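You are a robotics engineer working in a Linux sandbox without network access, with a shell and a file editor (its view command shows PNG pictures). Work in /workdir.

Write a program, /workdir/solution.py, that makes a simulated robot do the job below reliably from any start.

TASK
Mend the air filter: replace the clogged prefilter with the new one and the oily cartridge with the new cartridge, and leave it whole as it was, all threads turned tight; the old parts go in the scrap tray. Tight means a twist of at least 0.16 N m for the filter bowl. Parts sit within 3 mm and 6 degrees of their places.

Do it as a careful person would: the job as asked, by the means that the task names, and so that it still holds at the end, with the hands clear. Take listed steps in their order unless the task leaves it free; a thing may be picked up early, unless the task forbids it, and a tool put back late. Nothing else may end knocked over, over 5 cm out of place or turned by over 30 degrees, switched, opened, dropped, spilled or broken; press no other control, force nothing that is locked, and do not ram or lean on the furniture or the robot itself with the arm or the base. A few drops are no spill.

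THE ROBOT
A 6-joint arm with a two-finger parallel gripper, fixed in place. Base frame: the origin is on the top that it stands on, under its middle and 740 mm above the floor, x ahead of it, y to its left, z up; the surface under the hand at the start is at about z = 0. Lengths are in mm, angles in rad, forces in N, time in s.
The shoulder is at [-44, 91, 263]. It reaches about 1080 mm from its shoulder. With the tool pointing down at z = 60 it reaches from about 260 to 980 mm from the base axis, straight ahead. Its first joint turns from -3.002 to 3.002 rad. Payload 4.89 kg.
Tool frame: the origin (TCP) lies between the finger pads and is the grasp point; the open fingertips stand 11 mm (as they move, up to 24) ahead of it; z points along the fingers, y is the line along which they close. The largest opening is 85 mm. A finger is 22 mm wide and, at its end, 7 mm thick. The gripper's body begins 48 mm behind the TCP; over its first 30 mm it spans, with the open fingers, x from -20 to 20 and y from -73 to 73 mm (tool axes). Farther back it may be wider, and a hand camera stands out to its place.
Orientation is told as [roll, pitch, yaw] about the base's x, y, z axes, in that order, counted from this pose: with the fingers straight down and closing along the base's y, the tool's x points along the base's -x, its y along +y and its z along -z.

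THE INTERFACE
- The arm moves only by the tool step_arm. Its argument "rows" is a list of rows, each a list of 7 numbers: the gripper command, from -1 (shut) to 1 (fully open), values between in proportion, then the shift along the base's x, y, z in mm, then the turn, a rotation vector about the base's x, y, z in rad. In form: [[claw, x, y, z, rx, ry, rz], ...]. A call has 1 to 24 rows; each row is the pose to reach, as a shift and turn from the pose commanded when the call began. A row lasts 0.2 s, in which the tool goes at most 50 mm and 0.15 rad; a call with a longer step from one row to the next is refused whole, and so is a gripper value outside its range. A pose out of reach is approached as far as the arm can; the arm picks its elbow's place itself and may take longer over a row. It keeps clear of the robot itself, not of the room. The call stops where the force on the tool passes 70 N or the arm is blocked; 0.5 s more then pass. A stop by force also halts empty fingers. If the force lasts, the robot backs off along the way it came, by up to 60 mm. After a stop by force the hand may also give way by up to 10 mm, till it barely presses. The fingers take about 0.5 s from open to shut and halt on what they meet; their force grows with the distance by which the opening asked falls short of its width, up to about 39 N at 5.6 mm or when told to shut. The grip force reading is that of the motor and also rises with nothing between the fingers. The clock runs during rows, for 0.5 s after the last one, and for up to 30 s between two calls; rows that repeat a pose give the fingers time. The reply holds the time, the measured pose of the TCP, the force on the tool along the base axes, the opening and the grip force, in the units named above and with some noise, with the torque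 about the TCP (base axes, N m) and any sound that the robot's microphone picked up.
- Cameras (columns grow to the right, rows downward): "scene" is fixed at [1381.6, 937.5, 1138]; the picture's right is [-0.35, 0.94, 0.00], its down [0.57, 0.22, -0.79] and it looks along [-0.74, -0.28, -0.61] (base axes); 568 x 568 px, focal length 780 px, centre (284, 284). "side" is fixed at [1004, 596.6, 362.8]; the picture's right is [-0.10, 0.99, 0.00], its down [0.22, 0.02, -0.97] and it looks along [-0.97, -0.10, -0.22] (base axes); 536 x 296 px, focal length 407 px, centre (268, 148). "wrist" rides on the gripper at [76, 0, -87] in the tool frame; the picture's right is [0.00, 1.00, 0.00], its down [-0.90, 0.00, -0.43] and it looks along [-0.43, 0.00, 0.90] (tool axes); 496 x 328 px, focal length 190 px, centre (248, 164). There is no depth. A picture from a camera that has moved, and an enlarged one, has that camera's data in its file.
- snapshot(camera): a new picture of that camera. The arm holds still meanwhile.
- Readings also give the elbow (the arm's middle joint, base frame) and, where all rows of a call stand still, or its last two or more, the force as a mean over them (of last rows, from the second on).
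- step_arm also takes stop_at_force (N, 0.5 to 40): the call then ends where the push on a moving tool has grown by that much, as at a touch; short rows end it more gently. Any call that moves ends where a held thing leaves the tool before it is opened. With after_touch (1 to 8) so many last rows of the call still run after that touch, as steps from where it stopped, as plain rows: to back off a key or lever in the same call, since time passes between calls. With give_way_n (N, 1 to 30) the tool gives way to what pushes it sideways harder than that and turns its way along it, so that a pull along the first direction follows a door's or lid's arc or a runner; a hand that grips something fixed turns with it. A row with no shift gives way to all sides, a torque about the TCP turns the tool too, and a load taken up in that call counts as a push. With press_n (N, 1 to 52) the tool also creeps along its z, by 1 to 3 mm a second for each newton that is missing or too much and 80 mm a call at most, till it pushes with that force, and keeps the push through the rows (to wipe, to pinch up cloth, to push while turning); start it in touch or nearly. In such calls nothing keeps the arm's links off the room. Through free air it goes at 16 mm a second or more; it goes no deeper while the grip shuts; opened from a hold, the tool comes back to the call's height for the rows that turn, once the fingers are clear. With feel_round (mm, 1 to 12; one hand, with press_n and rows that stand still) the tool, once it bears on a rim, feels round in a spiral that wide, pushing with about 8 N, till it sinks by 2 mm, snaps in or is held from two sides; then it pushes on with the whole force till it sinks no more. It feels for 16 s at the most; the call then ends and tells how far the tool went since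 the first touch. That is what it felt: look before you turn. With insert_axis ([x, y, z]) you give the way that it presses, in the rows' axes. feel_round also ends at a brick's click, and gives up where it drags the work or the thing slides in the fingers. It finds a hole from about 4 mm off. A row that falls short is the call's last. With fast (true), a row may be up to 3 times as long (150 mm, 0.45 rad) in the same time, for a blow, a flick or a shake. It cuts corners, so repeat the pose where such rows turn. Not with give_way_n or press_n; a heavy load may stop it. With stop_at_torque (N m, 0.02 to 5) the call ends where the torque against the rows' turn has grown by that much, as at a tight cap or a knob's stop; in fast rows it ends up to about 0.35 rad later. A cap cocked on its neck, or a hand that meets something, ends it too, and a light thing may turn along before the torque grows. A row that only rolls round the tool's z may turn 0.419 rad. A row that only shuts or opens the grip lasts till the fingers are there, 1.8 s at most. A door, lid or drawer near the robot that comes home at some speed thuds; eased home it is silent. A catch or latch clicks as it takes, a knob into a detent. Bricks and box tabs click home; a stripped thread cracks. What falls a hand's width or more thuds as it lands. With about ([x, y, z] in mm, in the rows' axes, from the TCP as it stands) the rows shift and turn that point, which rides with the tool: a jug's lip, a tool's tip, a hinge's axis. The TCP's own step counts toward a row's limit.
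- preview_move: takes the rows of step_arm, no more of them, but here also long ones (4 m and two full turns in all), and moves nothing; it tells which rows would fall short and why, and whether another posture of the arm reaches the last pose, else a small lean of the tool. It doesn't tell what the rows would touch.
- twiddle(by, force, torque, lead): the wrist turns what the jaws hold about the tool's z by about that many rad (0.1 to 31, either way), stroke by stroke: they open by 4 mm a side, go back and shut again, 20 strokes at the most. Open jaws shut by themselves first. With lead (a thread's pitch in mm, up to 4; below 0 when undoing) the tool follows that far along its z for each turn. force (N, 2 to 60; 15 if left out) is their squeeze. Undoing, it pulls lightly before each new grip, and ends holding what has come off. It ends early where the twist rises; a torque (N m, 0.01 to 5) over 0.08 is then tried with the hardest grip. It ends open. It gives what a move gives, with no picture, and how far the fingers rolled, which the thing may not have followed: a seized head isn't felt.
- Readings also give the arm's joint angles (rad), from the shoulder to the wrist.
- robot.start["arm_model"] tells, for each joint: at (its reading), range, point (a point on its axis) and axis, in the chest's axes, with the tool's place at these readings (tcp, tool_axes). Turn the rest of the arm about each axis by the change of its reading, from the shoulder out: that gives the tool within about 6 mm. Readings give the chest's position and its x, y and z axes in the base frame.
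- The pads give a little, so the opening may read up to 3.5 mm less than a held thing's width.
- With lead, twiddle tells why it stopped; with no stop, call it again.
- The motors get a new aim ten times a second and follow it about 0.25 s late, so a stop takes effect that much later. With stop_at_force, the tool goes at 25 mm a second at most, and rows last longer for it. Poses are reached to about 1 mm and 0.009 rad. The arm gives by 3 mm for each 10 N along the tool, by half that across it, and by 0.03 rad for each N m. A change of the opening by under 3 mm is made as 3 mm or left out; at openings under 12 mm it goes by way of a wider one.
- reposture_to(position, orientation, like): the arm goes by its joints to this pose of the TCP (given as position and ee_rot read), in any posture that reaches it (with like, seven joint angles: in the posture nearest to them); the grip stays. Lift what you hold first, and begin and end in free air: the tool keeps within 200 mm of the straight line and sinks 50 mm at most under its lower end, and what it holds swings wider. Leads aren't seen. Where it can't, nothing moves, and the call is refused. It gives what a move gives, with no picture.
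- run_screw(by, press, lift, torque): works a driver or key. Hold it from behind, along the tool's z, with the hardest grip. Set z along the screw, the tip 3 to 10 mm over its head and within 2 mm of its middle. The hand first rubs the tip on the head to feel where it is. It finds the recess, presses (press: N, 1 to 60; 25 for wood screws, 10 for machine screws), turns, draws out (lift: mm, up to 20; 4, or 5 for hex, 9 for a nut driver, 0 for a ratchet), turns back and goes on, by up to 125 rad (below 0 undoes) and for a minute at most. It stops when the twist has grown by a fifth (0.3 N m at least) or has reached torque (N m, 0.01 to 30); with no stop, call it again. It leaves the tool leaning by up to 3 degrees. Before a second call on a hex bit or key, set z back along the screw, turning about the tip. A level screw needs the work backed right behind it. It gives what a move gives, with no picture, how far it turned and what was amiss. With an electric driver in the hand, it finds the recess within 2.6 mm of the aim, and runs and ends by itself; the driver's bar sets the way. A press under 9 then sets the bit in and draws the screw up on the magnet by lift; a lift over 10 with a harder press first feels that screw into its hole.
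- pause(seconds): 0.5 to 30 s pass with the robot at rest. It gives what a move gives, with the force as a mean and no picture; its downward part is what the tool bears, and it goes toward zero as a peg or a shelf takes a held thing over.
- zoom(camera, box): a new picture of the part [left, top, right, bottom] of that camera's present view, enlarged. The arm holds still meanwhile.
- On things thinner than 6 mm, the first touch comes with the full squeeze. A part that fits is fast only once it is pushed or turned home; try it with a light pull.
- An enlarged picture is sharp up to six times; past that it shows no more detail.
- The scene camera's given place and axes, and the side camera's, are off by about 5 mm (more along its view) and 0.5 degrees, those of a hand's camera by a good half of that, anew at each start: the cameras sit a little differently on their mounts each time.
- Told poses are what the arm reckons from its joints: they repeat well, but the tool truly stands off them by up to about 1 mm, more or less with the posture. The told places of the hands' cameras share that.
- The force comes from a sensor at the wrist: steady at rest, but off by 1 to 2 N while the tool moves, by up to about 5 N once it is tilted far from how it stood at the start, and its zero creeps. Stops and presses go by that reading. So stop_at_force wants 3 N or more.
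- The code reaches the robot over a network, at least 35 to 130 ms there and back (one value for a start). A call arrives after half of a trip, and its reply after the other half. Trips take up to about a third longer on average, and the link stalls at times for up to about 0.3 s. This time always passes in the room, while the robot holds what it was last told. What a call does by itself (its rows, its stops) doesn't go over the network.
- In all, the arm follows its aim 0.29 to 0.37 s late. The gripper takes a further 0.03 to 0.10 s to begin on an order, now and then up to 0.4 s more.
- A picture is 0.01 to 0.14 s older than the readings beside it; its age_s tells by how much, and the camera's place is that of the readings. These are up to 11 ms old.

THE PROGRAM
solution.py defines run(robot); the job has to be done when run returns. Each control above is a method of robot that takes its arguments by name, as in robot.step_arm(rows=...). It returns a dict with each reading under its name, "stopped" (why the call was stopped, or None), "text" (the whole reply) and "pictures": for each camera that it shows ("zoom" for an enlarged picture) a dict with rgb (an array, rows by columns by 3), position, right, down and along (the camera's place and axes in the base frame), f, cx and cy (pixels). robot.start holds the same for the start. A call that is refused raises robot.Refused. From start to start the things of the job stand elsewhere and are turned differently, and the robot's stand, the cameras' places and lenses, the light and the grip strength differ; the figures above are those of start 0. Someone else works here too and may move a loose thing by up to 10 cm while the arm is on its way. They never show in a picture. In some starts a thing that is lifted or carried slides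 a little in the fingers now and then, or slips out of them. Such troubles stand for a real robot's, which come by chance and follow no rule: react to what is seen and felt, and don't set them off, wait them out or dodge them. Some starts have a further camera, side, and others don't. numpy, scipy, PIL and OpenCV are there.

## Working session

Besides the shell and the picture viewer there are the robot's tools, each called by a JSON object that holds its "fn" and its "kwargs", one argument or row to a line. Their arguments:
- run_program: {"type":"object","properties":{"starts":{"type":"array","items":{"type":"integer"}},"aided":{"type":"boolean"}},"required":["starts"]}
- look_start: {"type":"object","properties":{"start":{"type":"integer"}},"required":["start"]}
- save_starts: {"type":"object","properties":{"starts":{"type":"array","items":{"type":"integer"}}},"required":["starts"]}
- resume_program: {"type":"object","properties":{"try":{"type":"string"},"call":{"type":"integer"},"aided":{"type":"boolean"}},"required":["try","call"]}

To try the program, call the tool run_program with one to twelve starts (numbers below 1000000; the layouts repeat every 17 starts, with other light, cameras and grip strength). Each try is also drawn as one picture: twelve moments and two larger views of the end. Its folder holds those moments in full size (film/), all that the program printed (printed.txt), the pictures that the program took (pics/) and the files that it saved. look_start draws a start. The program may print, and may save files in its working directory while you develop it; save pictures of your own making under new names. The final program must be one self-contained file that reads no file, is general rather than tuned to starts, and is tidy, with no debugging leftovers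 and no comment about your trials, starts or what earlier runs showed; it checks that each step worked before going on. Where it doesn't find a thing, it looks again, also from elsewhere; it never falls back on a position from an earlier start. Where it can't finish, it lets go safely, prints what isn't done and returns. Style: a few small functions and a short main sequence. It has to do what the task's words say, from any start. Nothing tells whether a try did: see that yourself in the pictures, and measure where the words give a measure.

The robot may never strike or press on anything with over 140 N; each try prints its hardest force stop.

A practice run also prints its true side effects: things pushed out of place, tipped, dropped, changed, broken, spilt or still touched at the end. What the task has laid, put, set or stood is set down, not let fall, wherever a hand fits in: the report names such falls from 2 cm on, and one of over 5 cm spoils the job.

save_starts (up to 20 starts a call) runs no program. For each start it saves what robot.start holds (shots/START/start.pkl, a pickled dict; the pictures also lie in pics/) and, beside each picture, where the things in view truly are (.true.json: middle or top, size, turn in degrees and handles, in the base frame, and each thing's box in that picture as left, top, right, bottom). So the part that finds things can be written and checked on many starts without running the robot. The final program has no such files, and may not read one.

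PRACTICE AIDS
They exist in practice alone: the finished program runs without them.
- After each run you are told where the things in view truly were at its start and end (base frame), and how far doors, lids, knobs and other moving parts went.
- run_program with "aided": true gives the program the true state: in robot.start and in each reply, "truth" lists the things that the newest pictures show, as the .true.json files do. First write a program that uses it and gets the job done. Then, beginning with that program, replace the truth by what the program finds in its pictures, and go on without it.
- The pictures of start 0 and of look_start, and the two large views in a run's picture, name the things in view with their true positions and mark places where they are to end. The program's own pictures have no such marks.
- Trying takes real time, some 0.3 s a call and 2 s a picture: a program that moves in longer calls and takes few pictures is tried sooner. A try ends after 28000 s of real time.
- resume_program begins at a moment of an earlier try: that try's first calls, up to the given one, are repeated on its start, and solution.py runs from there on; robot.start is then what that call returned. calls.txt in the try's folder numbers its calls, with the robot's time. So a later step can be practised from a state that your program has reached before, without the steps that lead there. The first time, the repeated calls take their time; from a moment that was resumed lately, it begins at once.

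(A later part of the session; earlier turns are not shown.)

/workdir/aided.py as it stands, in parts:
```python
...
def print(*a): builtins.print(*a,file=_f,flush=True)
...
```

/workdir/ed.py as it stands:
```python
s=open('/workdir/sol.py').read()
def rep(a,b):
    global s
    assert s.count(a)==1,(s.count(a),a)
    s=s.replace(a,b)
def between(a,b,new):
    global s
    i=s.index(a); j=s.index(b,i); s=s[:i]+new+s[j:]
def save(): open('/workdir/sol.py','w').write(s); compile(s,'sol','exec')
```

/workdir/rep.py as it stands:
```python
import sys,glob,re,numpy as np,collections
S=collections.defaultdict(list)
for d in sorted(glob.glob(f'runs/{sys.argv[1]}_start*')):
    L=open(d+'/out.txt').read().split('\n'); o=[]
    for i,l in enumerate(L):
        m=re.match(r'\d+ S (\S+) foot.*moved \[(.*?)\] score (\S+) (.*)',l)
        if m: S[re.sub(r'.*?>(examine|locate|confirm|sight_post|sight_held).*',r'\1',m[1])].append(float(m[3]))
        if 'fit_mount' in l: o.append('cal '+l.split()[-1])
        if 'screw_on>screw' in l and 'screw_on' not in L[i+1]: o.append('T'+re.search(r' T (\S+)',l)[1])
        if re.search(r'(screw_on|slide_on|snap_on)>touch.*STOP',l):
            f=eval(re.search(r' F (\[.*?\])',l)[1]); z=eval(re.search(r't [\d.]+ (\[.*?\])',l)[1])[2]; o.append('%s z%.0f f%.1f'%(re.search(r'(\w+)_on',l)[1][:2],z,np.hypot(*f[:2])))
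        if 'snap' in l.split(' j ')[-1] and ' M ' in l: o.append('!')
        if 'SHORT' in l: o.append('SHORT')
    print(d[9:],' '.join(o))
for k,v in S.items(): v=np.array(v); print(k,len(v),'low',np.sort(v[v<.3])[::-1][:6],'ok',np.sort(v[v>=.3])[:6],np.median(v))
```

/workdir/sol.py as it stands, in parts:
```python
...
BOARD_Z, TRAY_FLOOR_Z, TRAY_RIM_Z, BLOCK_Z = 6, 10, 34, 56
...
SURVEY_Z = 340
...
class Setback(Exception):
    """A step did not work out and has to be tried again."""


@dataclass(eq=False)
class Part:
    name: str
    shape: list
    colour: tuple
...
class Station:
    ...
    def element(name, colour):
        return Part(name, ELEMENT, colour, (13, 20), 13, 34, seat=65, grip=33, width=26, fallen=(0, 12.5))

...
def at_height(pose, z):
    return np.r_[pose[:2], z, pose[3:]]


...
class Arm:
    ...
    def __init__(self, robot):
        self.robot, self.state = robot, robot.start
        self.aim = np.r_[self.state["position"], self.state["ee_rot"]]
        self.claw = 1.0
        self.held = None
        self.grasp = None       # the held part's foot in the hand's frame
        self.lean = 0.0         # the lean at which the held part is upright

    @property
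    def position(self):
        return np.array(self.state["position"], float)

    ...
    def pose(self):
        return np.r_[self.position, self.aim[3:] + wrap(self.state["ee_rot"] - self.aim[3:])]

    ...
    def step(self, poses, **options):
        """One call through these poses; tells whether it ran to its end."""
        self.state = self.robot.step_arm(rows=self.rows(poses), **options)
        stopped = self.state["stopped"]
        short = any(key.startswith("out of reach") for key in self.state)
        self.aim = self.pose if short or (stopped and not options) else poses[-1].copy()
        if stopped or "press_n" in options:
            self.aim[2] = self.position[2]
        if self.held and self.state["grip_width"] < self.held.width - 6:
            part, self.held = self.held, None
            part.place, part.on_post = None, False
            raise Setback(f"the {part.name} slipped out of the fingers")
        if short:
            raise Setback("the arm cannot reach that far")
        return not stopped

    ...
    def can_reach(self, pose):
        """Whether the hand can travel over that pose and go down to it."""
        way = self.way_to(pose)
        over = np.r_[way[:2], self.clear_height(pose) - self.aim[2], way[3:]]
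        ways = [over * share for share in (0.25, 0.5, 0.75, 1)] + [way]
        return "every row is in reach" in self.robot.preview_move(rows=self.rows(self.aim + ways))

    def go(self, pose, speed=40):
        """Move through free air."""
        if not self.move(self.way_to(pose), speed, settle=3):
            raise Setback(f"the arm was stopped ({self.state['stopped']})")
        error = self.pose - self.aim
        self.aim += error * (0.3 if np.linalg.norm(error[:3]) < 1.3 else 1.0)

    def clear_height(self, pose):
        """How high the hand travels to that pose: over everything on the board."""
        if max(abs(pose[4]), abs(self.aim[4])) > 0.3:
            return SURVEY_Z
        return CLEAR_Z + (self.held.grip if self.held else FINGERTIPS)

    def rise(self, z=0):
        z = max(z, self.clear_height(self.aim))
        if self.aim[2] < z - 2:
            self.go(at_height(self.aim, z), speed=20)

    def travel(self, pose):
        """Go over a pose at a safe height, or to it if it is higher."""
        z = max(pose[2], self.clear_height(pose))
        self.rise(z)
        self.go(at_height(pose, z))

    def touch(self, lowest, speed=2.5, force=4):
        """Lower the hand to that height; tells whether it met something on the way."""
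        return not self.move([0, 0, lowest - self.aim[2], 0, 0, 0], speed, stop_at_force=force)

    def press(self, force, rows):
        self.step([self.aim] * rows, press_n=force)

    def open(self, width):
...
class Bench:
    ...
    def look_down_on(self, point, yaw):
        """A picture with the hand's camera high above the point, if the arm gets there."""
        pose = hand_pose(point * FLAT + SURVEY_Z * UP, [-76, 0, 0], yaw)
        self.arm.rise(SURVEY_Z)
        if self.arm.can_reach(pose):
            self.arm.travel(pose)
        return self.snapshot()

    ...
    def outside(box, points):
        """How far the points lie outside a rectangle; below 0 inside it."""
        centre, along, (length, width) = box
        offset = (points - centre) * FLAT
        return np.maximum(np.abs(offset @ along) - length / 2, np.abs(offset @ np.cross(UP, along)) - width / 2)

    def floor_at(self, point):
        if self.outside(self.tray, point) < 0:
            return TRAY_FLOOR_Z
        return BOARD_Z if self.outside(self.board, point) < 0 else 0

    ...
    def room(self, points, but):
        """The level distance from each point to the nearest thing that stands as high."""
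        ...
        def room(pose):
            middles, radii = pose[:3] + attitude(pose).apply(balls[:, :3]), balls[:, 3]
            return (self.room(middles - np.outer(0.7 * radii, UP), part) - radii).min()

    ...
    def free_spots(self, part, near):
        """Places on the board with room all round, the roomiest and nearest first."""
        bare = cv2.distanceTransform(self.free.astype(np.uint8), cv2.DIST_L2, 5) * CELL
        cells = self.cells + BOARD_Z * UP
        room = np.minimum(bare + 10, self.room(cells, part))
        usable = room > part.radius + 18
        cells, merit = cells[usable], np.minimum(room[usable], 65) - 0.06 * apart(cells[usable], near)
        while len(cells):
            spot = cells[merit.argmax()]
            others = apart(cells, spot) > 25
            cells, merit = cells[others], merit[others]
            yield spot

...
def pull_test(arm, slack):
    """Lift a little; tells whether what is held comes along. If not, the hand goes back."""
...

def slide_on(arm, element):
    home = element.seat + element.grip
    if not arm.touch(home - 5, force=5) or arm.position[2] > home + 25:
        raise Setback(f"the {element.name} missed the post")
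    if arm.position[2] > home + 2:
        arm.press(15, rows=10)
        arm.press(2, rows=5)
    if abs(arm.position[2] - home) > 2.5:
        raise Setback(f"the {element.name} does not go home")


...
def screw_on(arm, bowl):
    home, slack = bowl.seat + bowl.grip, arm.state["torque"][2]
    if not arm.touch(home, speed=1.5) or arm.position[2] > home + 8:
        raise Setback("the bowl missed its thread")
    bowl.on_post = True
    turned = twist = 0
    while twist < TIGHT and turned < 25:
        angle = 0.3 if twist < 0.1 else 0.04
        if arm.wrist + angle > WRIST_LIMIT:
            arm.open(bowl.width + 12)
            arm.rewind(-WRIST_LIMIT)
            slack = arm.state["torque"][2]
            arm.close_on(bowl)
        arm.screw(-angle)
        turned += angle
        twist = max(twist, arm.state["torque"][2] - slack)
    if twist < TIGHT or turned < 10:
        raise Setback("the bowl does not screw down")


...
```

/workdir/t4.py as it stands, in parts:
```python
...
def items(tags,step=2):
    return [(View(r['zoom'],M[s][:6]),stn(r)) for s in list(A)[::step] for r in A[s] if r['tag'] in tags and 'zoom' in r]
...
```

```bash
cd /workdir && python3 rep.py 022; python3 rep.py 018 | head -12; awk '$1>=148 && $1<=157' runs/022_start36/out.txt | cut -c1-230
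```

```text
start29 cal 0.098 SHORT SHORT SHORT SHORT SHORT
start30 cal 0.073 sl z98 f0.4 sn z133 f0.7 sn z128 f1.3 ! sc z119 f0.8 T0.32 sl z98 f0.4 sn z128 f0.2 ! sc z119 f0.8 T0.34
start31 cal 0.087 sl z98 f0.3 sn z128 f0.3 ! sc z119 f1.1 T0.28 sl z98 f0.5 sn z133 f1.5 sn z133 f0.7 sn z134 f1.3 sn z134 f0.9 sn z132 f0.6 sn z129 f0.7 ! sc z119 f0.7 T0.27
start32 cal 0.136 sl z96 f1.1 sn z128 f1.0 ! sc z119 f1.5 T0.3 sl z98 f1.2 sn z128 f1.0 ! sc z120 f0.8 T0.28
start33 cal 0.046 sl z98 f0.5 sn z129 f0.5 ! sc z119 f0.1 T0.82 sl z98 f1.0 sn z129 f0.2 ! sc z120 f1.1 T0.3
start34 cal 0.091 sl z98 f0.2 sn z128 f0.6 ! sc z119 f0.5 T0.3 sl z97 f0.1 sn z129 f0.6 ! sc z119 f0.5 T0.29
start35 cal 0.063 sl z98 f0.6 sn z129 f1.3 ! sc z120 f0.6 T0.31 sl z98 f0.8 sn z128 f0.8 !
start36 cal 0.076 sl z135 f0.1 sl z98 f0.1 sn z128 f0.4 ! sc z119 f0.6 T0.32 sl z98 f0.4 sn z129 f0.2 ! sc z119 f0.6 T0.3
start37 cal 0.082 SHORT SHORT SHORT SHORT SHORT
start38 cal 0.097 sl z98 f1.0 sn z129 f0.9 ! sc z119 f0.2 T0.25 sl z98 f0.7 sn z133 f0.8 sn z133 f0.5 sn z133 f0.5 sn z133 f0.3 sn z133 f0.9 sn z133 f1.0
start39 cal 0.106 sl z98 f0.6 sn z129 f1.1 ! sc z120 f0.1 T0.32 sl z98 f1.0 sn z128 f1.8 ! sc z120 f0.4 T0.32
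start40 cal 0.074 sl z98 f0.9 sn z129 f1.6 ! sc z120 f0.6 T0.28 sl z99 f1.8 sn z133 f0.9 sn z133 f1.0 sn z129 f1.9 ! sc z119 f1.5 T0.23
locate 186 low [0.29 0.29 0.29 0.29 0.29 0.28] ok [0.31 0.31 0.31 0.32 0.32 0.32] 0.18
sight_post 138 low [] ok [0.43 0.44 0.44 0.45 0.45 0.45] 0.59
confirm 158 low [0.05 0.04 0.02 0.02 0.01] ok [0.39 0.41 0.42 0.42 0.43 0.44] 0.56
sight_held 146 low [0.29] ok [0.31 0.32 0.32 0.32 0.32 0.32] 0.38
start17 cal 0.053 sl z98 f0.1 sn z128 f0.4 ! sc z119 f0.7 T0.31 sl z98 f0.1 sn z129 f0.4 ! sc z119 f0.2 T0.31
start18 cal 0.101 sl z98 f0.2 sn z129 f1.0 ! sc z119 f1.6 T0.28 sl z98 f0.3 sn z128 f0.8 ! sc z119 f1.4 T0.31
start19 cal 0.083 sl z98 f0.7 sn z128 f0.4 ! sc z119 f0.1 T0.27 sl z98 f0.3 sn z128 f0.3 ! sc z120 f1.0 T0.25
start20 cal 0.078 sl z98 f0.2 sn z129 f0.1 ! sc z119 f2.7 T0.32 sl z97 f0.6 sn z128 f0.6 ! sc z119 f1.3 T0.33
start21 cal 0.092 sl z98 f0.1 sn z129 f0.8 ! sc z119 f0.8 T0.28 sl z98 f0.9 sn z129 f0.8 ! sc z120 f0.8 T0.28
start22 cal 0.095 sl z98 f0.4 sn z129 f1.3 ! sc z120 f1.5 T0.27 sl z98 f0.8 sn z129 f0.3 ! sc z120 f0.4 T0.3
start23 cal 0.114 sl z98 f0.6 sn z129 f0.8 ! sc z119 f0.1 T0.29 sl z98 f0.7 sn z129 f0.5 ! sc z119 f1.7 T0.26
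start24 cal 0.086 sl z98 f0.6 sn z128 f0.8 ! sc z115 f1.1 T0.28 sl z98 f0.3 sn z128 f0.5 ! sc z119 f2.1 T0.3
start25 cal 0.086 sl z98 f1.1 sn z128 f1.5 ! sc z119 f4.4 T0.29 sl z98 f1.0 sn z128 f0.4 ! sc z120 f1.1 T0.3
start26 cal 0.059 sl z98 f0.1 sn z129 f0.2 ! sc z122 f1.3 sc z121 f0.9 T0.26 sl z98 f0.1 sn z129 f0.3 !
start27 cal 0.076 sl z98 f0.6 sn z129 f0.4 ! sc z120 f1.5 T0.32 sl z98 f0.8 sn z129 f0.5 ! sc z119 f0.9 T0.32
start28 cal 0.058 sl z98 f0.7 sn z129 f0.4 ! sc z120 f0.3 T0.3 sl z98 f0.4 sn z128 f0.1 ! sc z119 f0.1 T0.29
148 M mount>fetch>pick_up>take_from_bench>touch 9 {'stop_at_force': 8} t 234.8 [446.5, -294.5, 33.0] [0.002, -0.004, -0.002] F [-0.1, 0.2, 0.0] T 0.04 w 45.9 j -0.932   
149 M mount>fetch>pick_up>take_from_bench>close_on 1  t 236.6 [446.5, -294.5, 33.1] [-0.004, 0.0, -0.002] F [-0.2, 0.3, -0.5] T 0.01 w 25.9 j -0.929   
150 S mount>sight_held foot [ 445.96 -294.58    0.  ] moved [-0.3   0.15] score 0.34 ('new prefilter', array([2.96, 0.42]), 0)
151 M mount>sight_post>travel>rise>go 12  t 239.8 [446.0, -294.3, 197.6] [-0.004, 0.0, -0.002] F [0.0, 0.1, -0.8] T 0.0 w 25.9 j -0.929   
152 M mount>sight_post>travel>go 15  t 243.6 [262.8, -506.2, 198.4] [-0.002, 0.004, -1.568] F [0.2, 0.3, -0.4] T 0.0 w 25.9 j 0.131   
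153 S mount>sight_post foot [ 263.14 -506.46    0.  ] moved [ 0.05 -0.25] score 0.64 ('new prefilter', array([ 0.14, -4.46]), 1)
154 S mount>sight_held foot [ 262.93 -505.53  165.3 ] moved [0.3 0.3] score 0.36 ('new prefilter', array([-0.07, -3.53]), 1)
155 M mount>go 5  t 245.5 [263.1, -506.5, 151.4] [-0.002, 0.004, -1.568] F [-0.1, -0.2, 0.3] T 0.02 w 25.9 j 0.131   
156 M mount>slide_on>touch 20 {'stop_at_force': 5} t 247.9 [263.1, -506.9, 134.8] [-0.002, 0.004, -1.568] F [0.0, 0.1, 0.2] T 0.02 w 25.9 j 0.131 STOP stopped in row 9: the force on the tool changed by as much as was aske  
156 SAY Trying again: the new prefilter missed the post.
```

```bash
cd /workdir && awk '$1>=400 && $1<=482' runs/022_start35/out.txt | grep -v " P " | cut -c1-220 | head -70
```

```text
401 M mount>fetch>pick_up>take_from_bench>travel>go 20  t 696.9 [151.2, 616.8, 188.3] [0.0, 0.003, 1.178] F [1.2, 0.1, -0.4] T 0.0 w 66.8 j 0.03   
402 M mount>fetch>pick_up>take_from_bench>travel>go 3  t 698.2 [151.2, 616.7, 188.4] [0.0, 0.003, 1.18] F [1.2, 0.2, -0.3] T 0.01 w 66.8 j 0.028   
403 S mount>fetch>pick_up>take_from_bench>confirm foot [151.56 617.56   6.  ] moved [0.45 1.3 ] score 0.70 ('filter bowl', array([0.56, 0.56]), 0)
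404 M mount>fetch>pick_up>take_from_bench>go 5  t 700.1 [151.4, 617.7, 137.1] [0.0, 0.003, 1.18] F [0.5, 0.4, 0.5] T 0.02 w 66.8 j 0.028   
405 S mount>fetch>pick_up>take_from_bench>confirm foot [151.56 617.11   6.  ] moved [ 0.   -0.45] score 0.71 ('filter bowl', array([0.56, 0.11]), 0)
406 M mount>fetch>pick_up>take_from_bench>go 4  t 701.7 [151.4, 617.7, 137.2] [0.0, 0.003, 1.18] F [0.5, 0.4, 0.4] T 0.03 w 66.8 j 0.028   
407 M mount>fetch>pick_up>take_from_bench>touch 16 {'stop_at_force': 8} t 705.7 [151.4, 617.1, 63.5] [0.0, 0.003, 1.18] F [0.6, 0.3, 0.4] T 0.02 w 66.8 j 0.028   
408 M mount>fetch>pick_up>take_from_bench>close_on 1  t 707.4 [151.4, 617.1, 63.7] [0.002, -0.004, 1.18] F [0.7, 0.5, 0.0] T 0.03 w 46.5 j 0.026   
409 S mount>sight_held foot [151.56 617.36   6.  ] moved [0.   0.25] score 0.66 ('filter bowl', array([0.56, 0.36]), 0)
410 M mount>sight_post>travel>rise>go 11  t 709.5 [151.8, 616.3, 186.6] [0.0, 0.0, 1.18] F [1.0, 0.2, -0.8] T 0.0 w 0.0 j 0.028 STOP stopped in row 7: the held thing left the tool; the commanded pose is   
410 SAY Trying again: the bowl slipped out of the fingers.
411 M mount>fetch>pick_up>locate>overviews>look_down_on>rise>go 11  t 712.4 [151.8, 616.6, 340.6] [0.0, 0.0, 1.18] F [0.9, 0.6, -0.7] T 0.01 w 0.0 j 0.028   
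413 M mount>fetch>pick_up>locate>overviews>look_down_on>travel>go 12  t 715.6 [149.4, 558.4, 340.2] [0.0, 0.0, 2.353] F [0.3, 1.0, -0.3] T 0.0 w 0.0 j -1.18   
415 S mount>fetch>pick_up>locate>examine foot [255.89 558.05   6.  ] moved [-7.25 -8.2 ] score 0.19 ('new cartridge', array([21.89, 23.05]), 0)
416 L mount>fetch>pick_up>locate>examine foot [219.59 502.03  34.  ] axis [ 0.59  0.81 -0.07] score 0.26 ('new cartridge', array([ 13.66,   5.35, -51.33]), 0)
417 S mount>fetch>pick_up>locate>examine foot [150.68 452.68   6.  ] moved [9.55 8.45] score 0.20 ('new prefilter', array([-24.32, -23.32]), 0)
418 L mount>fetch>pick_up>locate>examine foot [206.03 494.34  34.  ] axis [-0.78 -0.63 -0.07] score 0.34 ('new prefilter', array([ -5.91, -11.53, -51.33]), 0)
419 S mount>fetch>pick_up>locate>examine foot [251.91 681.98  10.  ] moved [ 1.35 -0.1 ] score 0.18 ('clogged prefilter', array([ -8.09, -32.02]), 0)
420 L mount>fetch>pick_up>locate>examine foot [342.66 700.71  38.  ] axis [-0.97  0.24 -0.07] score 0.25 ('scrap tray', array([ 18.55, -22.86,  14.68]), 0)
421 S mount>fetch>pick_up>locate>examine foot [-65.15 226.38   0.  ] moved [-1.55  1.1 ] score 0.06 ('new prefilter', array([-240.15, -249.62]), 0)
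422 L mount>fetch>pick_up>locate>examine foot [-184.88  234.26   28.  ] axis [ 0.71 -0.7  -0.07] score 0.10 ('new prefilter', array([-326.16, -275.2 ,  -57.33]), 0)
424 M mount>fetch>pick_up>locate>overviews>look_down_on>travel>go 20  t 725.4 [242.6, 464.8, 340.3] [0.002, -0.002, -0.375] F [0.6, 0.8, 0.1] T 0.01 w 0.0 j 1.3   
425 M mount>fetch>pick_up>locate>overviews>look_down_on>travel>go 6  t 727.3 [256.9, 450.4, 340.2] [0.002, 0.0, -0.78] F [0.3, 1.1, -0.3] T 0.01 w 0.0 j 1.663   
427 S mount>fetch>pick_up>locate>examine foot [256.9  558.06   6.  ] moved [-6.2 -8.2] score 0.19 ('new cartridge', array([22.9 , 23.06]), 0)
428 L mount>fetch>pick_up>locate>examine foot [211.09 516.69  34.  ] axis [ 0.74  0.67 -0.07] score 0.26 ('new cartridge', array([ 12.22,  13.67, -51.33]), 0)
429 S mount>fetch>pick_up>locate>examine foot [152.65 451.8    6.  ] moved [9.55 9.55] score 0.19 ('new prefilter', array([-22.35, -24.2 ]), 0)
430 L mount>fetch>pick_up>locate>examine foot [207.06 494.72  34.  ] axis [-0.78 -0.63 -0.07] score 0.34 ('new prefilter', array([ -4.88, -11.15, -51.33]), 0)
431 S mount>fetch>pick_up>locate>examine foot [-65.83 225.17   0.  ] moved [-2.2   3.95] score 0.08 ('new prefilter', array([-240.83, -250.83]), 0)
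432 L mount>fetch>pick_up>locate>examine foot [-65.14 114.36  28.  ] axis [-0.72  0.69 -0.07] score 0.27 ('new prefilter', array([-274.47, -328.81,  -57.33]), 0)
433 S mount>fetch>pick_up>locate>examine foot [258.01 684.08  10.  ] moved [1.55 7.9 ] score 0.13 ('clogged prefilter', array([ -1.99, -29.92]), 0)
434 L mount>fetch>pick_up>locate>examine foot [352.24 692.61  38.  ] axis [-0.96  0.28 -0.07] score 0.22 ('scrap tray', array([ 28.63, -29.12,  14.67]), 0)
435 V mount>fetch>pick_up>locate>overviews>look_down_on>can_reach would fall short: row 5 (row 5: the arm would meet the robot's body; short by 120.0 mm and
437 S mount>fetch>pick_up>locate>examine foot [256.73 558.02   6.  ] moved [-6.35 -8.25] score 0.19 ('new cartridge', array([22.73, 23.02]), 0)
438 L mount>fetch>pick_up>locate>examine foot [208.7  519.46  34.  ] axis [ 0.77  0.64 -0.07] score 0.26 ('new cartridge', array([ 11.08,  15.  , -51.33]), 0)
439 S mount>fetch>pick_up>locate>examine foot [152.66 451.83   6.  ] moved [9.55 9.55] score 0.20 ('new prefilter', array([-22.34, -24.17]), 0)
440 L mount>fetch>pick_up>locate>examine foot [207.12 494.65  34.  ] axis [-0.78 -0.63 -0.07] score 0.34 ('new prefilter', array([ -4.82, -11.22, -51.33]), 0)
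441 S mount>fetch>pick_up>locate>examine foot [-67.05 224.03   0.  ] moved [-5.5  4.8] score 0.08 ('new prefilter', array([-242.05, -251.97]), 0)
442 L mount>fetch>pick_up>locate>examine foot [-73.2   99.26  28.  ] axis [-0.57  0.82 -0.07] score 0.19 ('new prefilter', array([-275.32, -337.74,  -57.33]), 0)
443 S mount>fetch>pick_up>locate>examine foot [258.07 684.37  10.  ] moved [3.6 8.2] score 0.14 ('clogged prefilter', array([ -1.93, -29.63]), 0)
444 L mount>fetch>pick_up>locate>examine foot [353.16 695.91  38.  ] axis [-0.97  0.24 -0.07] score 0.22 ('scrap tray', array([ 29.06, -27.66,  14.67]), 0)
446 M mount>fetch>pick_up>locate>overviews>look_down_on>travel>go 20  t 743.0 [58.6, 439.7, 339.9] [-0.007, -0.002, 1.946] F [1.1, 0.7, -0.2] T 0.01 w 0.0 j -0.681   
447 M mount>fetch>pick_up>locate>overviews>look_down_on>travel>go 6  t 744.9 [29.2, 438.1, 339.5] [0.0, 0.0, 2.355] F [1.9, 0.8, 0.1] T 0.0 w 0.0 j -1.023   
449 S mount>fetch>pick_up>locate>examine foot [132.73 434.86   6.  ] moved [5.6 6.6] score 0.17 ('new prefilter', array([-42.27, -41.14]), 0)
450 L mount>fetch>pick_up>locate>examine foot [191.48 498.31  34.  ] axis [-0.7  -0.72 -0.07] score 0.28 ('new prefilter', array([-16.61, -11.77, -51.33]), 0)
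451 S mount>fetch>pick_up>locate>examine foot [ 40.39 596.04   6.  ] moved [-6.75  5.75] score 0.18 ('filter bowl', array([-34.61, -50.96]), 102)
452 L mount>fetch>pick_up>locate>examine foot [-13.25 708.57  28.  ] axis [ 0.59 -0.81 -0.07] score 0.26 ('filter bowl', array([-60.3 ,  23.17,  -2.33]), 102)
453 S mount>fetch>pick_up>locate>examine foot [242.   675.55   6.  ] moved [4.85 7.25] score 0.16 ('clogged prefilter', array([-18.  , -38.45]), 0)
454 L mount>fetch>pick_up>locate>examine foot [252.46 803.36  38.  ] axis [ 0.23 -0.97 -0.07] score 0.23 ('oily cartridge', array([-28.75,  12.1 ,   7.67]), 0)
455 S mount>fetch>pick_up>locate>examine foot [-91.67 196.5    0.  ] moved [ 0.3 -0.4] score 0.09 ('new prefilter', array([-266.67, -279.5 ]), 0)
456 L mount>fetch>pick_up>locate>examine foot [-77.11  95.08  28.  ] axis [-0.63  0.77 -0.07] score 0.20 ('new prefilter', array([-282.26, -344.21,  -57.33]), 0)
458 M mount>fetch>pick_up>locate>overviews>look_down_on>travel>go 12  t 753.6 [269.7, 678.0, 339.3] [0.0, 0.0, 2.355] F [0.6, 0.5, -0.5] T 0.01 w 0.0 j -1.272   
460 S mount>fetch>pick_up>locate>examine foot [148.58 451.51   6.  ] moved [7.45 7.25] score 0.28 ('new prefilter', array([-26.42, -24.49]), 0)
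461 L mount>fetch>pick_up>locate>examine foot [176.31 474.73  34.  ] axis [-0.72 -0.69 -0.07] score 0.35 ('new prefilter', array([-33.12, -33.99, -51.33]), 0)
462 S mount>fetch>pick_up>locate>examine foot [274.23 576.55   6.  ] moved [-6.9 -5.7] score 0.18 ('new cartridge', array([40.23, 41.55]), 0)
463 L mount>fetch>pick_up>locate>examine foot [211.22 632.65  34.  ] axis [ 0.71 -0.7  -0.07] score 0.25 ('new cartridge', array([ 10.93,  64.19, -51.33]), 0)
464 S mount>fetch>pick_up>locate>examine foot [270.52 698.99  10.  ] moved [ 0.75 -2.3 ] score 0.31 ('clogged prefilter', array([ 10.52, -15.01]), 0)
465 L mount>fetch>pick_up>locate>examine foot [316.31 786.61  38.  ] axis [-0.64 -0.77 -0.07] score 0.39 ('oily cartridge', array([-5.96,  5.  ,  7.67]), 0)
467 M mount>fetch>pick_up>locate>overviews>look_down_on>travel>go 20  t 762.5 [363.1, 584.7, 339.8] [-0.002, 0.003, -0.374] F [0.5, 1.1, -0.4] T 0.01 w 0.0 j 1.26   
468 M mount>fetch>pick_up>locate>overviews>look_down_on>travel>go 6  t 764.4 [376.9, 571.0, 340.0] [-0.002, 0.004, -0.782] F [0.4, 1.1, -0.3] T 0.0 w 0.0 j 1.639   
470 S mount>fetch>pick_up>locate>examine foot [148.34 451.03   6.  ] moved [5.25 8.8 ] score 0.29 ('new prefilter', array([-26.66, -24.97]), 0)
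471 L mount>fetch>pick_up>locate>examine foot [176.83 474.43  34.  ] axis [-0.72 -0.69 -0.07] score 0.37 ('new prefilter', array([-32.6 , -34.29, -51.33]), 0)
472 S mount>fetch>pick_up>locate>examine foot [274.96 576.6    6.  ] moved [-6.15 -5.65] score 0.16 ('new cartridge', array([40.96, 41.6 ]), 0)
473 L mount>fetch>pick_up>locate>examine foot [214.   516.71  34.  ] axis [ 0.74  0.67 -0.07] score 0.25 ('new cartridge', array([ 15.13,  13.68, -51.33]), 0)
474 S mount>fetch>pick_up>locate>examine foot [272.02 698.17  10.  ] moved [-1.7   2.75] score 0.24 ('clogged prefilter', array([ 12.02, -15.83]), 0)
475 L mount>fetch>pick_up>locate>examine foot [338.38 764.61  38.  ] axis [-0.8  -0.6  -0.07] score 0.29 ('oily cartridge', array([ 8.28, -8.75,  7.67]), 0)
476 S mount>fetch>pick_up>locate>examine foot [579.73 802.94   0.  ] moved [ 2.1  -4.55] score 0.17 ('ink', array([-26.27,   1.94]), 0)
477 L mount>fetch>pick_up>locate>examine foot [567.03 897.97  28.  ] axis [ 0.71 -0.7  -0.07] score 0.33 ('ink', array([ -5.25,  63.51, -12.33]), 0)
478 M mount>fetch>pick_up>locate>travel>go 20  t 774.8 [292.8, 550.1, 251.4] [0.0, 0.004, 1.984] F [1.2, 0.6, 0.4] T 0.01 w 0.0 j -1.04   
479 M mount>fetch>pick_up>locate>travel>go 17  t 778.9 [234.5, 535.7, 189.1] [0.0, 0.0, -2.363] F [1.5, 0.7, 0.2] T 0.02 w 0.0 j -2.904   
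480 S mount>fetch>pick_up>locate foot [233.94 535.21   0.  ] moved [-0.4 -0.2] score 0.57 ('new cartridge', array([-0.06,  0.21]), 0)
```

```bash
cd /workdir && cat show.py; python3 show.py 022_start35 414 426 448 452; awk '$1>=138 && $1<=150' runs/022_start36/out.txt | cut -c1-230
```

```text
import sys,pickle; from sol import *
from PIL import Image
L={r['n']:r for r in pickle.load(open(f'runs/{sys.argv[1]}/log.pkl','rb'))}; ims=[]
for n in sys.argv[2:]:
    r=L[int(n)]; im=np.ascontiguousarray(r['pic']['rgb'][:328,:496].copy())
    if 'shape' in r:
        v=View(r['pic'],r['mount'],r['board']); ax=r['args'][0][0] if r['args'][0] else r['args'][1].get('axis',UP)
        if 'eye' in r: v.eye,v.axes=r['eye'],r['axes']
        for q in v.project(outline(r['shape'],v,r['foot'],ax)[0]).round().astype(int):
            if 0<=q[0]<496 and 0<=q[1]<328: im[q[1],q[0]]=(0,255,0)
    cv2.putText(im,n+' %.2f'%r.get('score',0),(5,15),0,.5,(255,255,0)); ims.append(im)
c=min(3,len(ims)); ims+=[ims[0]*0]*(-len(ims)%c)
Image.fromarray(np.vstack([np.hstack(ims[i:i+c]) for i in range(0,len(ims),c)])).save('/tmp/a.png')
138 M scrap>set_down>touch 16 {'stop_at_force': 4} t 219.4 [371.3, -780.3, 43.1] [-0.002, 0.001, -1.567] F [0.1, 0.0, 0.5] T 0.02 w 25.9 j 0.216 STOP stopped in row 12: the force on the tool changed by as much as was ask  
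139 M scrap>set_down>open 1  t 220.5 [371.4, -780.3, 43.1] [-0.002, 0.001, -1.567] F [-0.1, 0.1, 0.2] T 0.02 w 42.2 j 0.216   
140 M scrap>set_down>rise>go 11  t 223.5 [371.2, -780.5, 188.9] [-0.002, 0.001, -1.567] F [0.1, 0.0, -0.5] T -0.01 w 42.2 j 0.216   
141 M mount>fetch>pick_up>take_from_bench>open 1  t 224.6 [371.2, -780.5, 188.9] [-0.002, 0.001, -1.567] F [0.2, 0.2, -0.3] T 0.0 w 45.9 j 0.216   
143 M mount>fetch>pick_up>take_from_bench>travel>go 16  t 228.6 [445.3, -290.9, 188.9] [0.002, -0.004, -0.002] F [0.3, -0.2, -0.6] T 0.0 w 45.9 j -0.929   
144 S mount>fetch>pick_up>take_from_bench>confirm foot [ 444.31 -295.33    0.  ] moved [-1.   -4.55] score 0.66 ('new prefilter', array([1.31, 0.67]), 0)
145 M mount>fetch>pick_up>take_from_bench>go 6  t 230.7 [444.3, -295.0, 69.8] [0.002, -0.004, -0.002] F [0.1, 0.7, -0.3] T 0.02 w 45.9 j -0.935   
146 S mount>fetch>pick_up>take_from_bench>confirm foot [ 446.26 -294.73    0.  ] moved [1.95 0.6 ] score 0.42 ('new prefilter', array([3.26, 1.27]), 0)
147 M mount>fetch>pick_up>take_from_bench>go 4  t 232.3 [446.2, -294.8, 70.1] [0.002, -0.004, -0.002] F [0.1, 0.6, -0.3] T 0.01 w 45.9 j -0.932   
148 M mount>fetch>pick_up>take_from_bench>touch 9 {'stop_at_force': 8} t 234.8 [446.5, -294.5, 33.0] [0.002, -0.004, -0.002] F [-0.1, 0.2, 0.0] T 0.04 w 45.9 j -0.932   
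149 M mount>fetch>pick_up>take_from_bench>close_on 1  t 236.6 [446.5, -294.5, 33.1] [-0.004, 0.0, -0.002] F [-0.2, 0.3, -0.5] T 0.01 w 25.9 j -0.929   
150 S mount>sight_held foot [ 445.96 -294.58    0.  ] moved [-0.3   0.15] score 0.34 ('new prefilter', array([2.96, 0.42]), 0)
```

View /tmp/a.png

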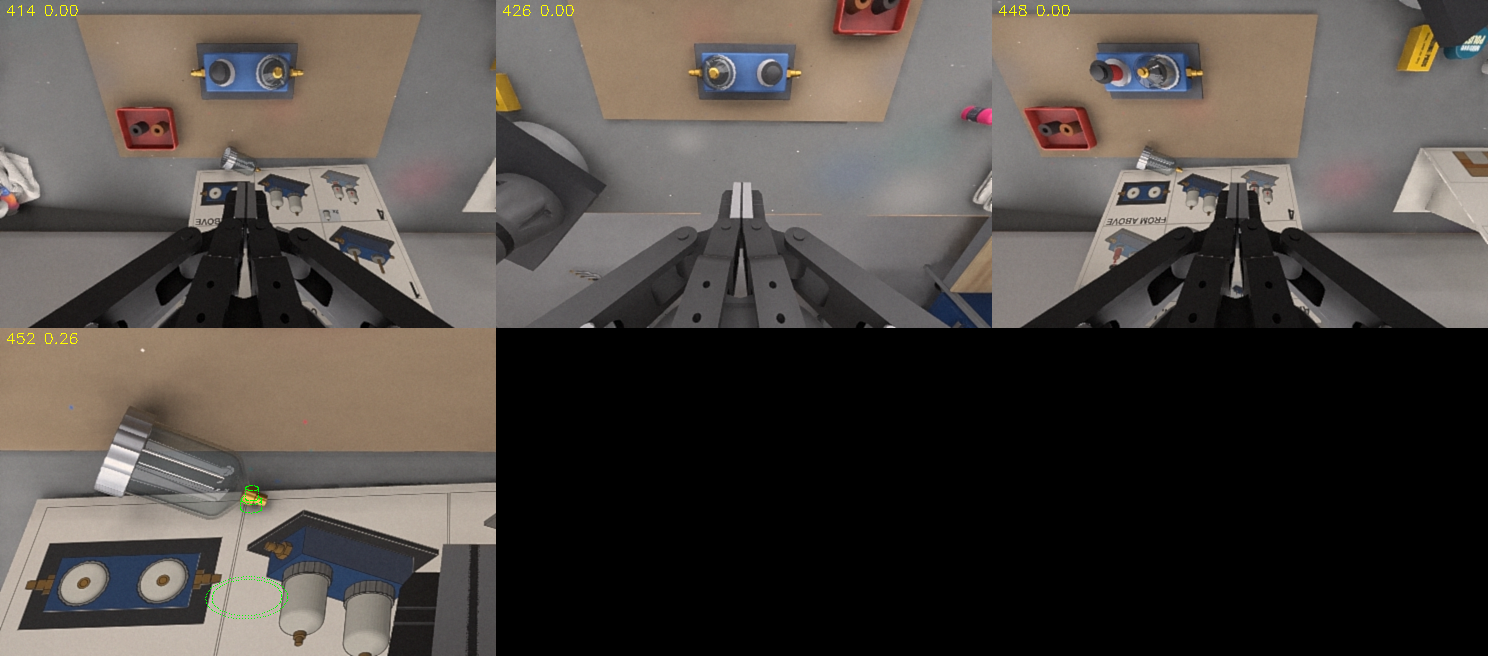

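```bash
cd /workdir && sed -n 403,408p runs/022_start38/calls.txt | cut -c1-150; sed -n 155,158p runs/022_start36/calls.txt | cut -c1-150; cat > solution.py <<'EOF'
def run(robot):
    def show(o): print({k:v for k,v in o.items() if k in('time_s','position','force','grip_width','stopped','heard')}, [ (k,v) for k,v in o.items() if k not in('time_s','position','force','grip_width','stopped','heard','text','pictures','ee_rot','torque','grasp_force','joint angles','elbow','chest position','chest axes','truth','arm_model')])
    show(robot.start)
    r=[[-1,0,0,0,0,0,0]]
    o=robot.step_arm(rows=r*2,press_n=10,feel_round=3); show(o)
    show(robot.step_arm(rows=r*5,press_n=2))
    if o['position'][2]>120:
        show(robot.step_arm(rows=r*10,press_n=30))
        show(robot.step_arm(rows=r*5,press_n=2))
    show(robot.step_arm(rows=[[0,0,0,0,0,0,0]]))
EOF
```

```text
403 677.4 s zoom
404 679.1 s step_arm
405 682.0 s step_arm
406 682.1 s preview_move
407 684.0 s step_arm
408 689.1 s step_arm
155 245.5 s step_arm
156 247.9 s step_arm
157 248.1 s preview_move
158 250.2 s step_arm
```

{"fn": "resume_program", "kwargs": {
  "try": "022_start38",
  "call": 405
}}

```text
start 38: the program ran to its end; ended at 696 s after 5 calls; force stops 0; side effects: none; picture: runs/023_start38/film.png
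truly, at the start (base frame, mm): new prefilter middle [64.0, 355.0, 23.0], turned 68.0 degrees; new cartridge middle [-74.0, 477.0, 23.0], turned 148.0 degrees; baffle middle [173.0, 475.0, 107.0], turned 45.0 degrees; filter bowl middle [173.0, 475.0, 104.0], turned 45.0 degrees; baffle middle [233.0, 534.0, 107.0], turned 45.0 degrees; filter bowl middle [233.0, 534.0, 104.0], turned 45.0 degrees; clogged prefilter middle [173.0, 475.0, 82.0], turned 45.0 degrees; oily cartridge middle [233.0, 534.0, 82.0], turned 45.0 degrees; f scrap top [277.0, 734.0, 10.0], turned 45.0 degrees; filter head middle [203.0, 504.0, 57.0], turned 45.0 degrees; air filter board middle [171.0, 536.0, 3.0], turned 45.0 degrees; air filter leaflet middle [-1.0, 751.0, 133.0], turned 45.0 degrees; scrap tray middle [277.0, 734.0, 20.0], turned 45.0 degrees
truly, at the end (base frame, mm): new prefilter middle [174.0, 474.0, 82.0], turned 33.0 degrees; new cartridge middle [234.0, 534.0, 82.0], turned -119.0 degrees; baffle middle [174.0, 474.0, 107.0], turned 45.0 degrees; filter bowl middle [174.0, 474.0, 104.0], turned -51.0 degrees; baffle middle [233.0, 534.0, 107.0], turned 45.0 degrees; filter bowl middle [152.0, 617.0, 54.0], turned 150.0 degrees; clogged prefilter middle [261.0, 713.0, 27.0], turned 45.0 degrees; oily cartridge middle [292.0, 745.0, 27.0], turned -135.0 degrees; f scrap top [277.0, 734.0, 10.0], turned 45.0 degrees; filter head middle [203.0, 504.0, 57.0], turned 45.0 degrees; air filter board middle [171.0, 536.0, 3.0], turned 45.0 degrees; scrap tray middle [277.0, 734.0, 20.0], turned 45.0 degrees; air filter leaflet middle [-1.0, 751.0, 133.0], turned 45.0 degrees
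{'stopped': "stopped in row 12: the force on the tool changed by as much as was asked; the commanded pose now lies on the row's line, as far along as the tool got", 'time_s': 682.0, 'position': [233.6, 534.0, 133.0], 'force': [0.5, 0.6, -0.6], 'grip_width': 20.8} [("joints allow a turn about the tool's z of", [5.934, 0.0]), ('stopped in row 12', "the force on the tool changed by as much as was asked; the commanded pose now lies on the row's line, as far along as the tool got")]
{'stopped': 'stopped in row 2: it sank and bears again, or is held from two sides; the commanded pose is now the measured one', 'time_s': 689.2, 'position': [232.6, 533.2, 128.5], 'force': [1.0, 1.5, 1.1], 'grip_width': 20.8} [('mean force', [-1.89, -0.19, 7.07]), ("joints allow a turn about the tool's z of", [5.934, 0.0]), ('the tool went since the first touch', [-0.9, -0.6, 0.0]), ('stopped in row 2', 'it sank and bears again, or is held from two sides; the commanded pose is now the measured one')]
{'stopped': None, 'time_s': 690.9, 'position': [232.6, 533.2, 128.4], 'force': [0.6, 0.8, 2.9], 'grip_width': 20.8} [('mean force', [0.75, 0.91, 2.1]), ("joints allow a turn about the tool's z of", [5.934, 0.0])]
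{'stopped': None, 'time_s': 693.6, 'position': [233.0, 534.0, 126.7], 'force': [-2.9, -7.0, 29.4], 'grip_width': 20.8, 'heard': 'snap'} [('mean force', [-2.56, -5.65, 25.69]), ("joints allow a turn about the tool's z of", [5.934, 0.0])]
{'stopped': None, 'time_s': 695.3, 'position': [232.9, 534.0, 126.7], 'force': [3.0, 1.1, 2.4], 'grip_width': 20.8} [('mean force', [2.44, -0.04, 6.52]), ("joints allow a turn about the tool's z of", [5.934, 0.0])]
{'stopped': None, 'time_s': 696.4, 'position': [231.8, 533.6, 125.9], 'force': [0.7, 0.6, -0.1], 'grip_width': 42.8} [('mean force', [1.15, 0.81, 0.78]), ("joints allow a turn about the tool's z of", [5.934, 0.0])]
```

{"fn": "resume_program", "kwargs": {
  "try": "022_start36",
  "call": 156
}}

```text
start 36: the program ran to its end; ended at 258 s after 3 calls; force stops 0; side effects: none; picture: runs/024_start36/film.png
truly, at the start (base frame, mm): new prefilter middle [443.0, -296.0, 23.0], turned 140.0 degrees; new cartridge middle [381.0, -477.0, 23.0], turned 18.0 degrees; baffle middle [263.0, -508.0, 107.0], turned -90.0 degrees; filter bowl middle [263.0, -508.0, 104.0], turned -90.0 degrees; baffle middle [263.0, -592.0, 107.0], turned -90.0 degrees; filter bowl middle [263.0, -592.0, 104.0], turned -90.0 degrees; clogged prefilter middle [263.0, -508.0, 82.0], turned -90.0 degrees; oily cartridge middle [263.0, -592.0, 82.0], turned -90.0 degrees; f scrap top [373.0, -765.0, 10.0], turned -90.0 degrees; filter head middle [263.0, -550.0, 57.0], turned -90.0 degrees; air filter board middle [308.0, -550.0, 3.0], turned -90.0 degrees
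truly, at the end (base frame, mm): new prefilter middle [263.0, -508.0, 82.0], turned 50.0 degrees; new cartridge middle [381.0, -477.0, 23.0], turned 18.0 degrees; baffle middle [256.0, -383.0, 13.0], turned -79.0 degrees; filter bowl middle [379.0, -555.0, 54.0], turned 9.0 degrees; baffle middle [263.0, -591.0, 107.0], turned -90.0 degrees; filter bowl middle [263.0, -591.0, 104.0], turned -90.0 degrees; clogged prefilter middle [371.0, -782.0, 27.0], turned -90.0 degrees; oily cartridge middle [263.0, -591.0, 82.0], turned -90.0 degrees; f scrap top [373.0, -765.0, 10.0], turned -90.0 degrees; filter head middle [263.0, -549.0, 57.0], turned -90.0 degrees; air filter board middle [308.0, -550.0, 3.0], turned -90.0 degrees; scrap tray middle [373.0, -765.0, 20.0], turned -90.0 degrees; air filter leaflet middle [569.0, -551.0, 133.0], turned -90.0 degrees
{'stopped': "stopped in row 9: the force on the tool changed by as much as was asked; the commanded pose now lies on the row's line, as far along as the tool got", 'time_s': 247.9, 'position': [263.0, -506.8, 134.8], 'force': [0.0, 0.1, 0.2], 'grip_width': 25.9} [("joints allow a turn about the tool's z of", [2.793, -3.142]), ('stopped in row 9', "the force on the tool changed by as much as was asked; the commanded pose now lies on the row's line, as far along as the tool got")]
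{'stopped': 'stopped in row 2: it sank and bears again, or is held from two sides; the commanded pose is now the measured one', 'time_s': 255.6, 'position': [263.3, -511.3, 91.7], 'force': [0.5, 0.4, 1.2], 'grip_width': 25.9} [('mean force', [0.07, 0.23, 5.0]), ("joints allow a turn about the tool's z of", [2.793, -3.142]), ('the tool went since the first touch', [0.0, -4.4, -43.2]), ('stopped in row 2', 'it sank and bears again, or is held from two sides; the commanded pose is now the measured one')]
{'stopped': None, 'time_s': 257.3, 'position': [263.3, -511.5, 91.7], 'force': [0.5, 0.3, 2.2], 'grip_width': 25.9} [('mean force', [0.33, 0.58, 2.26]), ("joints allow a turn about the tool's z of", [2.793, -3.142])]
{'stopped': None, 'time_s': 258.4, 'position': [263.2, -511.3, 90.4], 'force': [0.2, 0.1, 0.3], 'grip_width': 42.9} [('mean force', [0.28, 0.24, 0.84]), ("joints allow a turn about the tool's z of", [2.793, -3.142])]
```

```bash
cd /workdir && cat > /tmp/e2.py <<'EOF'
import sys; sys.path.insert(0,'/workdir')
from ed import *
rep('''    """A step did not work out and has to be tried again."""

''','''    """A step did not work out and has to be tried again."""


class OutOfReach(Setback):
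    """The arm fell short of a pose."""

''')
rep("""        self.lean = 0.0         # the lean at which the held part is upright
""","""        self.lean = 0.0         # the lean at which the held part is upright
        self.heard = ""
""")
rep("""        self.aim = self.pose if short or (stopped and not options) else poses[-1].copy()
""","""        self.heard += self.state.get("heard") or ""
        self.aim = self.pose if short or (stopped and "stop_at_force" not in options) else poses[-1].copy()
""")
rep("""            raise Setback("the arm cannot reach that far")""","""            raise OutOfReach("the arm cannot reach that far")""")
between("    def rise(self, z=0):","    def touch(",'''    def rise(self, z=0):
        """Go straight up to a safe height, or to z if that is higher, as far as the arm reaches."""
        z = max(z, self.clear_height(self.aim))
        if self.aim[2] < z - 2:
            with suppress(OutOfReach):
                self.go(at_height(self.aim, z), speed=20)

    def travel(self, pose):
        """Go over a pose at a safe height, or to it if it is higher."""
        self.rise()
        over = at_height(pose, max(pose[2], self.clear_height(pose)))
        try:
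            self.go(over)
        except OutOfReach:
            self.go(np.r_[over[:3], self.aim[3:]])
            self.go(over)

''')
rep("""    def press(self, force, rows):
        self.step([self.aim] * rows, press_n=force)
""","""    def press(self, force, rows, **options):
        self.step([self.aim] * rows, press_n=force, **options)
""")
rep("""        self.arm.rise(SURVEY_Z)
        if self.arm.can_reach(pose):""","""        self.arm.rise()
        if self.arm.can_reach(pose):""")
rep("""        return BOARD_Z if self.outside(self.board, point) < 0 else 0""","""        return BOARD_Z if self.outside(self.board, point) < 10 else 0""")
rep("""np.minimum(room[usable], 65)""","""np.minimum(room[usable], 100)""")
between("def slide_on(arm, element):","    bowl.on_post = True\n    turned",'''def lower_onto_post(arm, part, proud):
    """Lower a part until it bears, at most so far over its seat; feel for the post if it catches."""
    home = part.seat + part.grip
    met = arm.touch(home - 5, speed=1.5)
    if met and arm.position[2] > home + proud:
        arm.press(10, rows=2, feel_round=3)
    if not met or arm.position[2] > home + proud:
        raise Setback(f"the {part.name} missed the post")


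def slide_on(arm, element):
    lower_onto_post(arm, element, proud=2.5)
    if arm.position[2] < element.seat + element.grip - 4:
        raise Setback(f"the {element.name} went down too far")


def snap_on(arm, baffle):
    slack, arm.heard = arm.lift, ""
    lower_onto_post(arm, baffle, proud=4.5)
    for force in (30, 42):
        arm.press(force, rows=10)
        arm.press(2, rows=5)
        if "snap" in arm.heard or not pull_test(arm, slack):
            return
    raise Setback("the baffle does not snap on")


def screw_on(arm, bowl):
    slack = arm.state["torque"][2]
    lower_onto_post(arm, bowl, proud=8)
''')
save()
EOF
python3 /tmp/e2.py; grep -h " L " runs/020_*/out.txt runs/019_*/out.txt 2>/dev/null| grep "filter bowl" | cut -c1-200 | head -30; ls runs | tr '\n' ' '; grep -c "slide_on>press" runs/0*/out.txt | grep -v ":0"
```

```text
436 L put_aside>pick_up>locate>examine foot [543.14 629.08  28.  ] axis [-0.98 -0.2  -0.07] score 0.20 ('filter bowl', array([ 2.59,  1.64, -0.33]), 94)
444 L put_aside>pick_up>locate>examine foot [540.91 629.59  28.  ] axis [-0.98 -0.2  -0.07] score 0.39 ('filter bowl', array([ 0.36,  2.15, -0.33]), 94)
450 L put_aside>pick_up>locate>examine foot [540.9  629.69  28.  ] axis [-0.98 -0.2  -0.07] score 0.40 ('filter bowl', array([ 0.34,  2.26, -0.33]), 94)
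456 L put_aside>pick_up>locate>examine foot [540.72 629.89  28.  ] axis [-0.98 -0.2  -0.07] score 0.39 ('filter bowl', array([ 0.17,  2.45, -0.33]), 94)
462 L put_aside>pick_up>locate>examine foot [540.83 629.53  28.  ] axis [-0.98 -0.2  -0.07] score 0.39 ('filter bowl', array([ 0.28,  2.09, -0.33]), 94)
468 L put_aside>pick_up>locate>examine foot [540.7  629.91  28.  ] axis [-0.98 -0.2  -0.07] score 0.38 ('filter bowl', array([ 0.14,  2.47, -0.33]), 94)
333 L put_aside>pick_up>locate>examine foot [ 138.   -406.26   28.  ] axis [ 1.   -0.06 -0.07] score 0.47 ('filter bowl', array([-0.59, -3.18, -4.33]), 95)
339 L put_aside>pick_up>locate>examine foot [ 137.93 -406.66   28.  ] axis [ 1.   -0.06 -0.07] score 0.46 ('filter bowl', array([-0.66, -3.58, -4.32]), 95)
347 L put_aside>pick_up>locate>examine foot [ 138.35 -405.99   28.  ] axis [ 1.   -0.06 -0.07] score 0.48 ('filter bowl', array([-0.24, -2.91, -4.33]), 95)
355 L put_aside>pick_up>locate>examine foot [ 138.36 -405.94   28.  ] axis [ 1.   -0.06 -0.07] score 0.47 ('filter bowl', array([-0.23, -2.86, -4.33]), 95)
361 L put_aside>pick_up>locate>examine foot [ 138.34 -405.99   28.  ] axis [ 1.   -0.06 -0.07] score 0.47 ('filter bowl', array([-0.25, -2.91, -4.33]), 95)
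230 L mount>fetch>pick_up>locate>examine foot [107.76 557.95  28.  ] axis [-0.75  0.66 -0.07] score 0.43 ('filter bowl', array([-2.85,  3.38, -6.33]), 94)
242 L mount>fetch>pick_up>locate>examine foot [107.73 557.83  28.  ] axis [-0.75  0.66 -0.07] score 0.41 ('filter bowl', array([-2.88,  3.26, -6.33]), 94)
254 L mount>fetch>pick_up>locate>examine foot [107.63 557.64  28.  ] axis [-0.75  0.66 -0.07] score 0.43 ('filter bowl', array([-2.98,  3.08, -6.33]), 94)
264 L mount>fetch>pick_up>locate>examine foot [107.67 557.7   28.  ] axis [-0.75  0.66 -0.07] score 0.45 ('filter bowl', array([-2.94,  3.13, -6.33]), 94)
276 L mount>fetch>pick_up>locate>examine foot [107.53 557.54  28.  ] axis [-0.75  0.66 -0.07] score 0.43 ('filter bowl', array([-3.08,  2.98, -6.33]), 94)
94 L put_aside>pick_up>locate>examine foot [ 326.23 -447.33   34.  ] axis [ 0.38 -0.93 -0.07] score 0.38 ('filter bowl', array([-0.74, -0.28, -0.33]), 94)
100 L put_aside>pick_up>locate>examine foot [ 326.06 -447.37   34.  ] axis [ 0.38 -0.93 -0.07] score 0.38 ('filter bowl', array([-0.92, -0.32, -0.33]), 94)
106 L put_aside>pick_up>locate>examine foot [ 326.11 -447.31   34.  ] axis [ 0.38 -0.93 -0.07] score 0.38 ('filter bowl', array([-0.87, -0.26, -0.33]), 94)
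112 L put_aside>pick_up>locate>examine foot [ 326.11 -447.27   34.  ] axis [ 0.38 -0.93 -0.07] score 0.37 ('filter bowl', array([-0.87, -0.22, -0.33]), 94)
118 L put_aside>pick_up>locate>examine foot [ 326.11 -447.26   34.  ] axis [ 0.38 -0.93 -0.07] score 0.38 ('filter bowl', array([-0.87, -0.21, -0.33]), 94)
91 L put_aside>pick_up>locate>examine foot [ 462.45 -443.58   34.  ] axis [-0.99 -0.16 -0.07] score 0.28 ('filter bowl', array([  6.56,   4.85, -13.33]), 138)
122 L put_aside>pick_up>locate>examine foot [ 461.9  -490.12   34.  ] axis [-0.95  0.32 -0.07] score 0.24 ('filter bowl', array([  7.85, -19.04, -13.33]), 138)
129 L put_aside>pick_up>locate>examine foot [ 463.38 -462.69   34.  ] axis [-0.99  0.12 -0.07] score 0.29 ('filter bowl', array([  7.23,  -1.  , -13.33]), 138)
160 L put_aside>pick_up>locate>examine foot [ 462.8  -443.68   34.  ] axis [-0.99 -0.16 -0.07] score 0.27 ('filter bowl', array([  6.91,   4.75, -13.33]), 138)
187 L put_aside>pick_up>locate>examine foot [ 462.22 -489.73   34.  ] axis [-0.95  0.32 -0.07] score 0.25 ('filter bowl', array([  8.18, -18.64, -13.33]), 138)
194 L put_aside>pick_up>locate>examine foot [ 463.39 -462.75   34.  ] axis [-0.99  0.12 -0.07] score 0.28 ('filter bowl', array([  7.25,  -0.92, -13.33]), 138)
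223 L put_aside>pick_up>locate>examine foot [ 462.8  -443.95   34.  ] axis [-0.99 -0.16 -0.07] score 0.28 ('filter bowl', array([  6.9 ,   4.49, -13.33]), 138)
252 L put_aside>pick_up>locate>examine foot [ 462.2  -490.27   34.  ] axis [-0.95  0.32 -0.07] score 0.24 ('filter bowl', array([  8.16, -19.19, -13.33]), 138)
259 L put_aside>pick_up>locate>examine foot [ 462.98 -462.27   34.  ] axis [-0.99  0.12 -0.07] score 0.29 ('filter bowl', array([  6.82,  -0.58, -13.33]), 138)
002_start0 003_start0 004_start0 005_start0 006_start0 007_start0 008_start0 009_start1 009_start10 009_start2 009_start7 010_start1 010_start2 010_start7 011_start0 012_start11 012_start12 012_start13 012_start14 012_start15 012_start16 012_start3 012_start4 012_start5 012_start6 012_start8 012_start9 013_start0 013_start7 014_start0 014_start10 014_start6 015_start0 016_start10 016_start4 017_start10 017_start4 018_start17 018_start18 018_start19 018_start20 018_start21 018_start22 018_start23 018_start24 018_start25 018_start26 018_start27 018_start28 019_start0 019_start2 019_start6 019_start7 019_start9 020_start0 020_start10 020_start12 020_start14 020_start2 020_start6 020_start7 020_start9 021_start9 022_start29 022_start30 022_start31 022_start32 022_start33 022_start34 022_start35 022_start36 022_start37 022_start38 022_start39 022_start40 023_start38 024_start36 
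```

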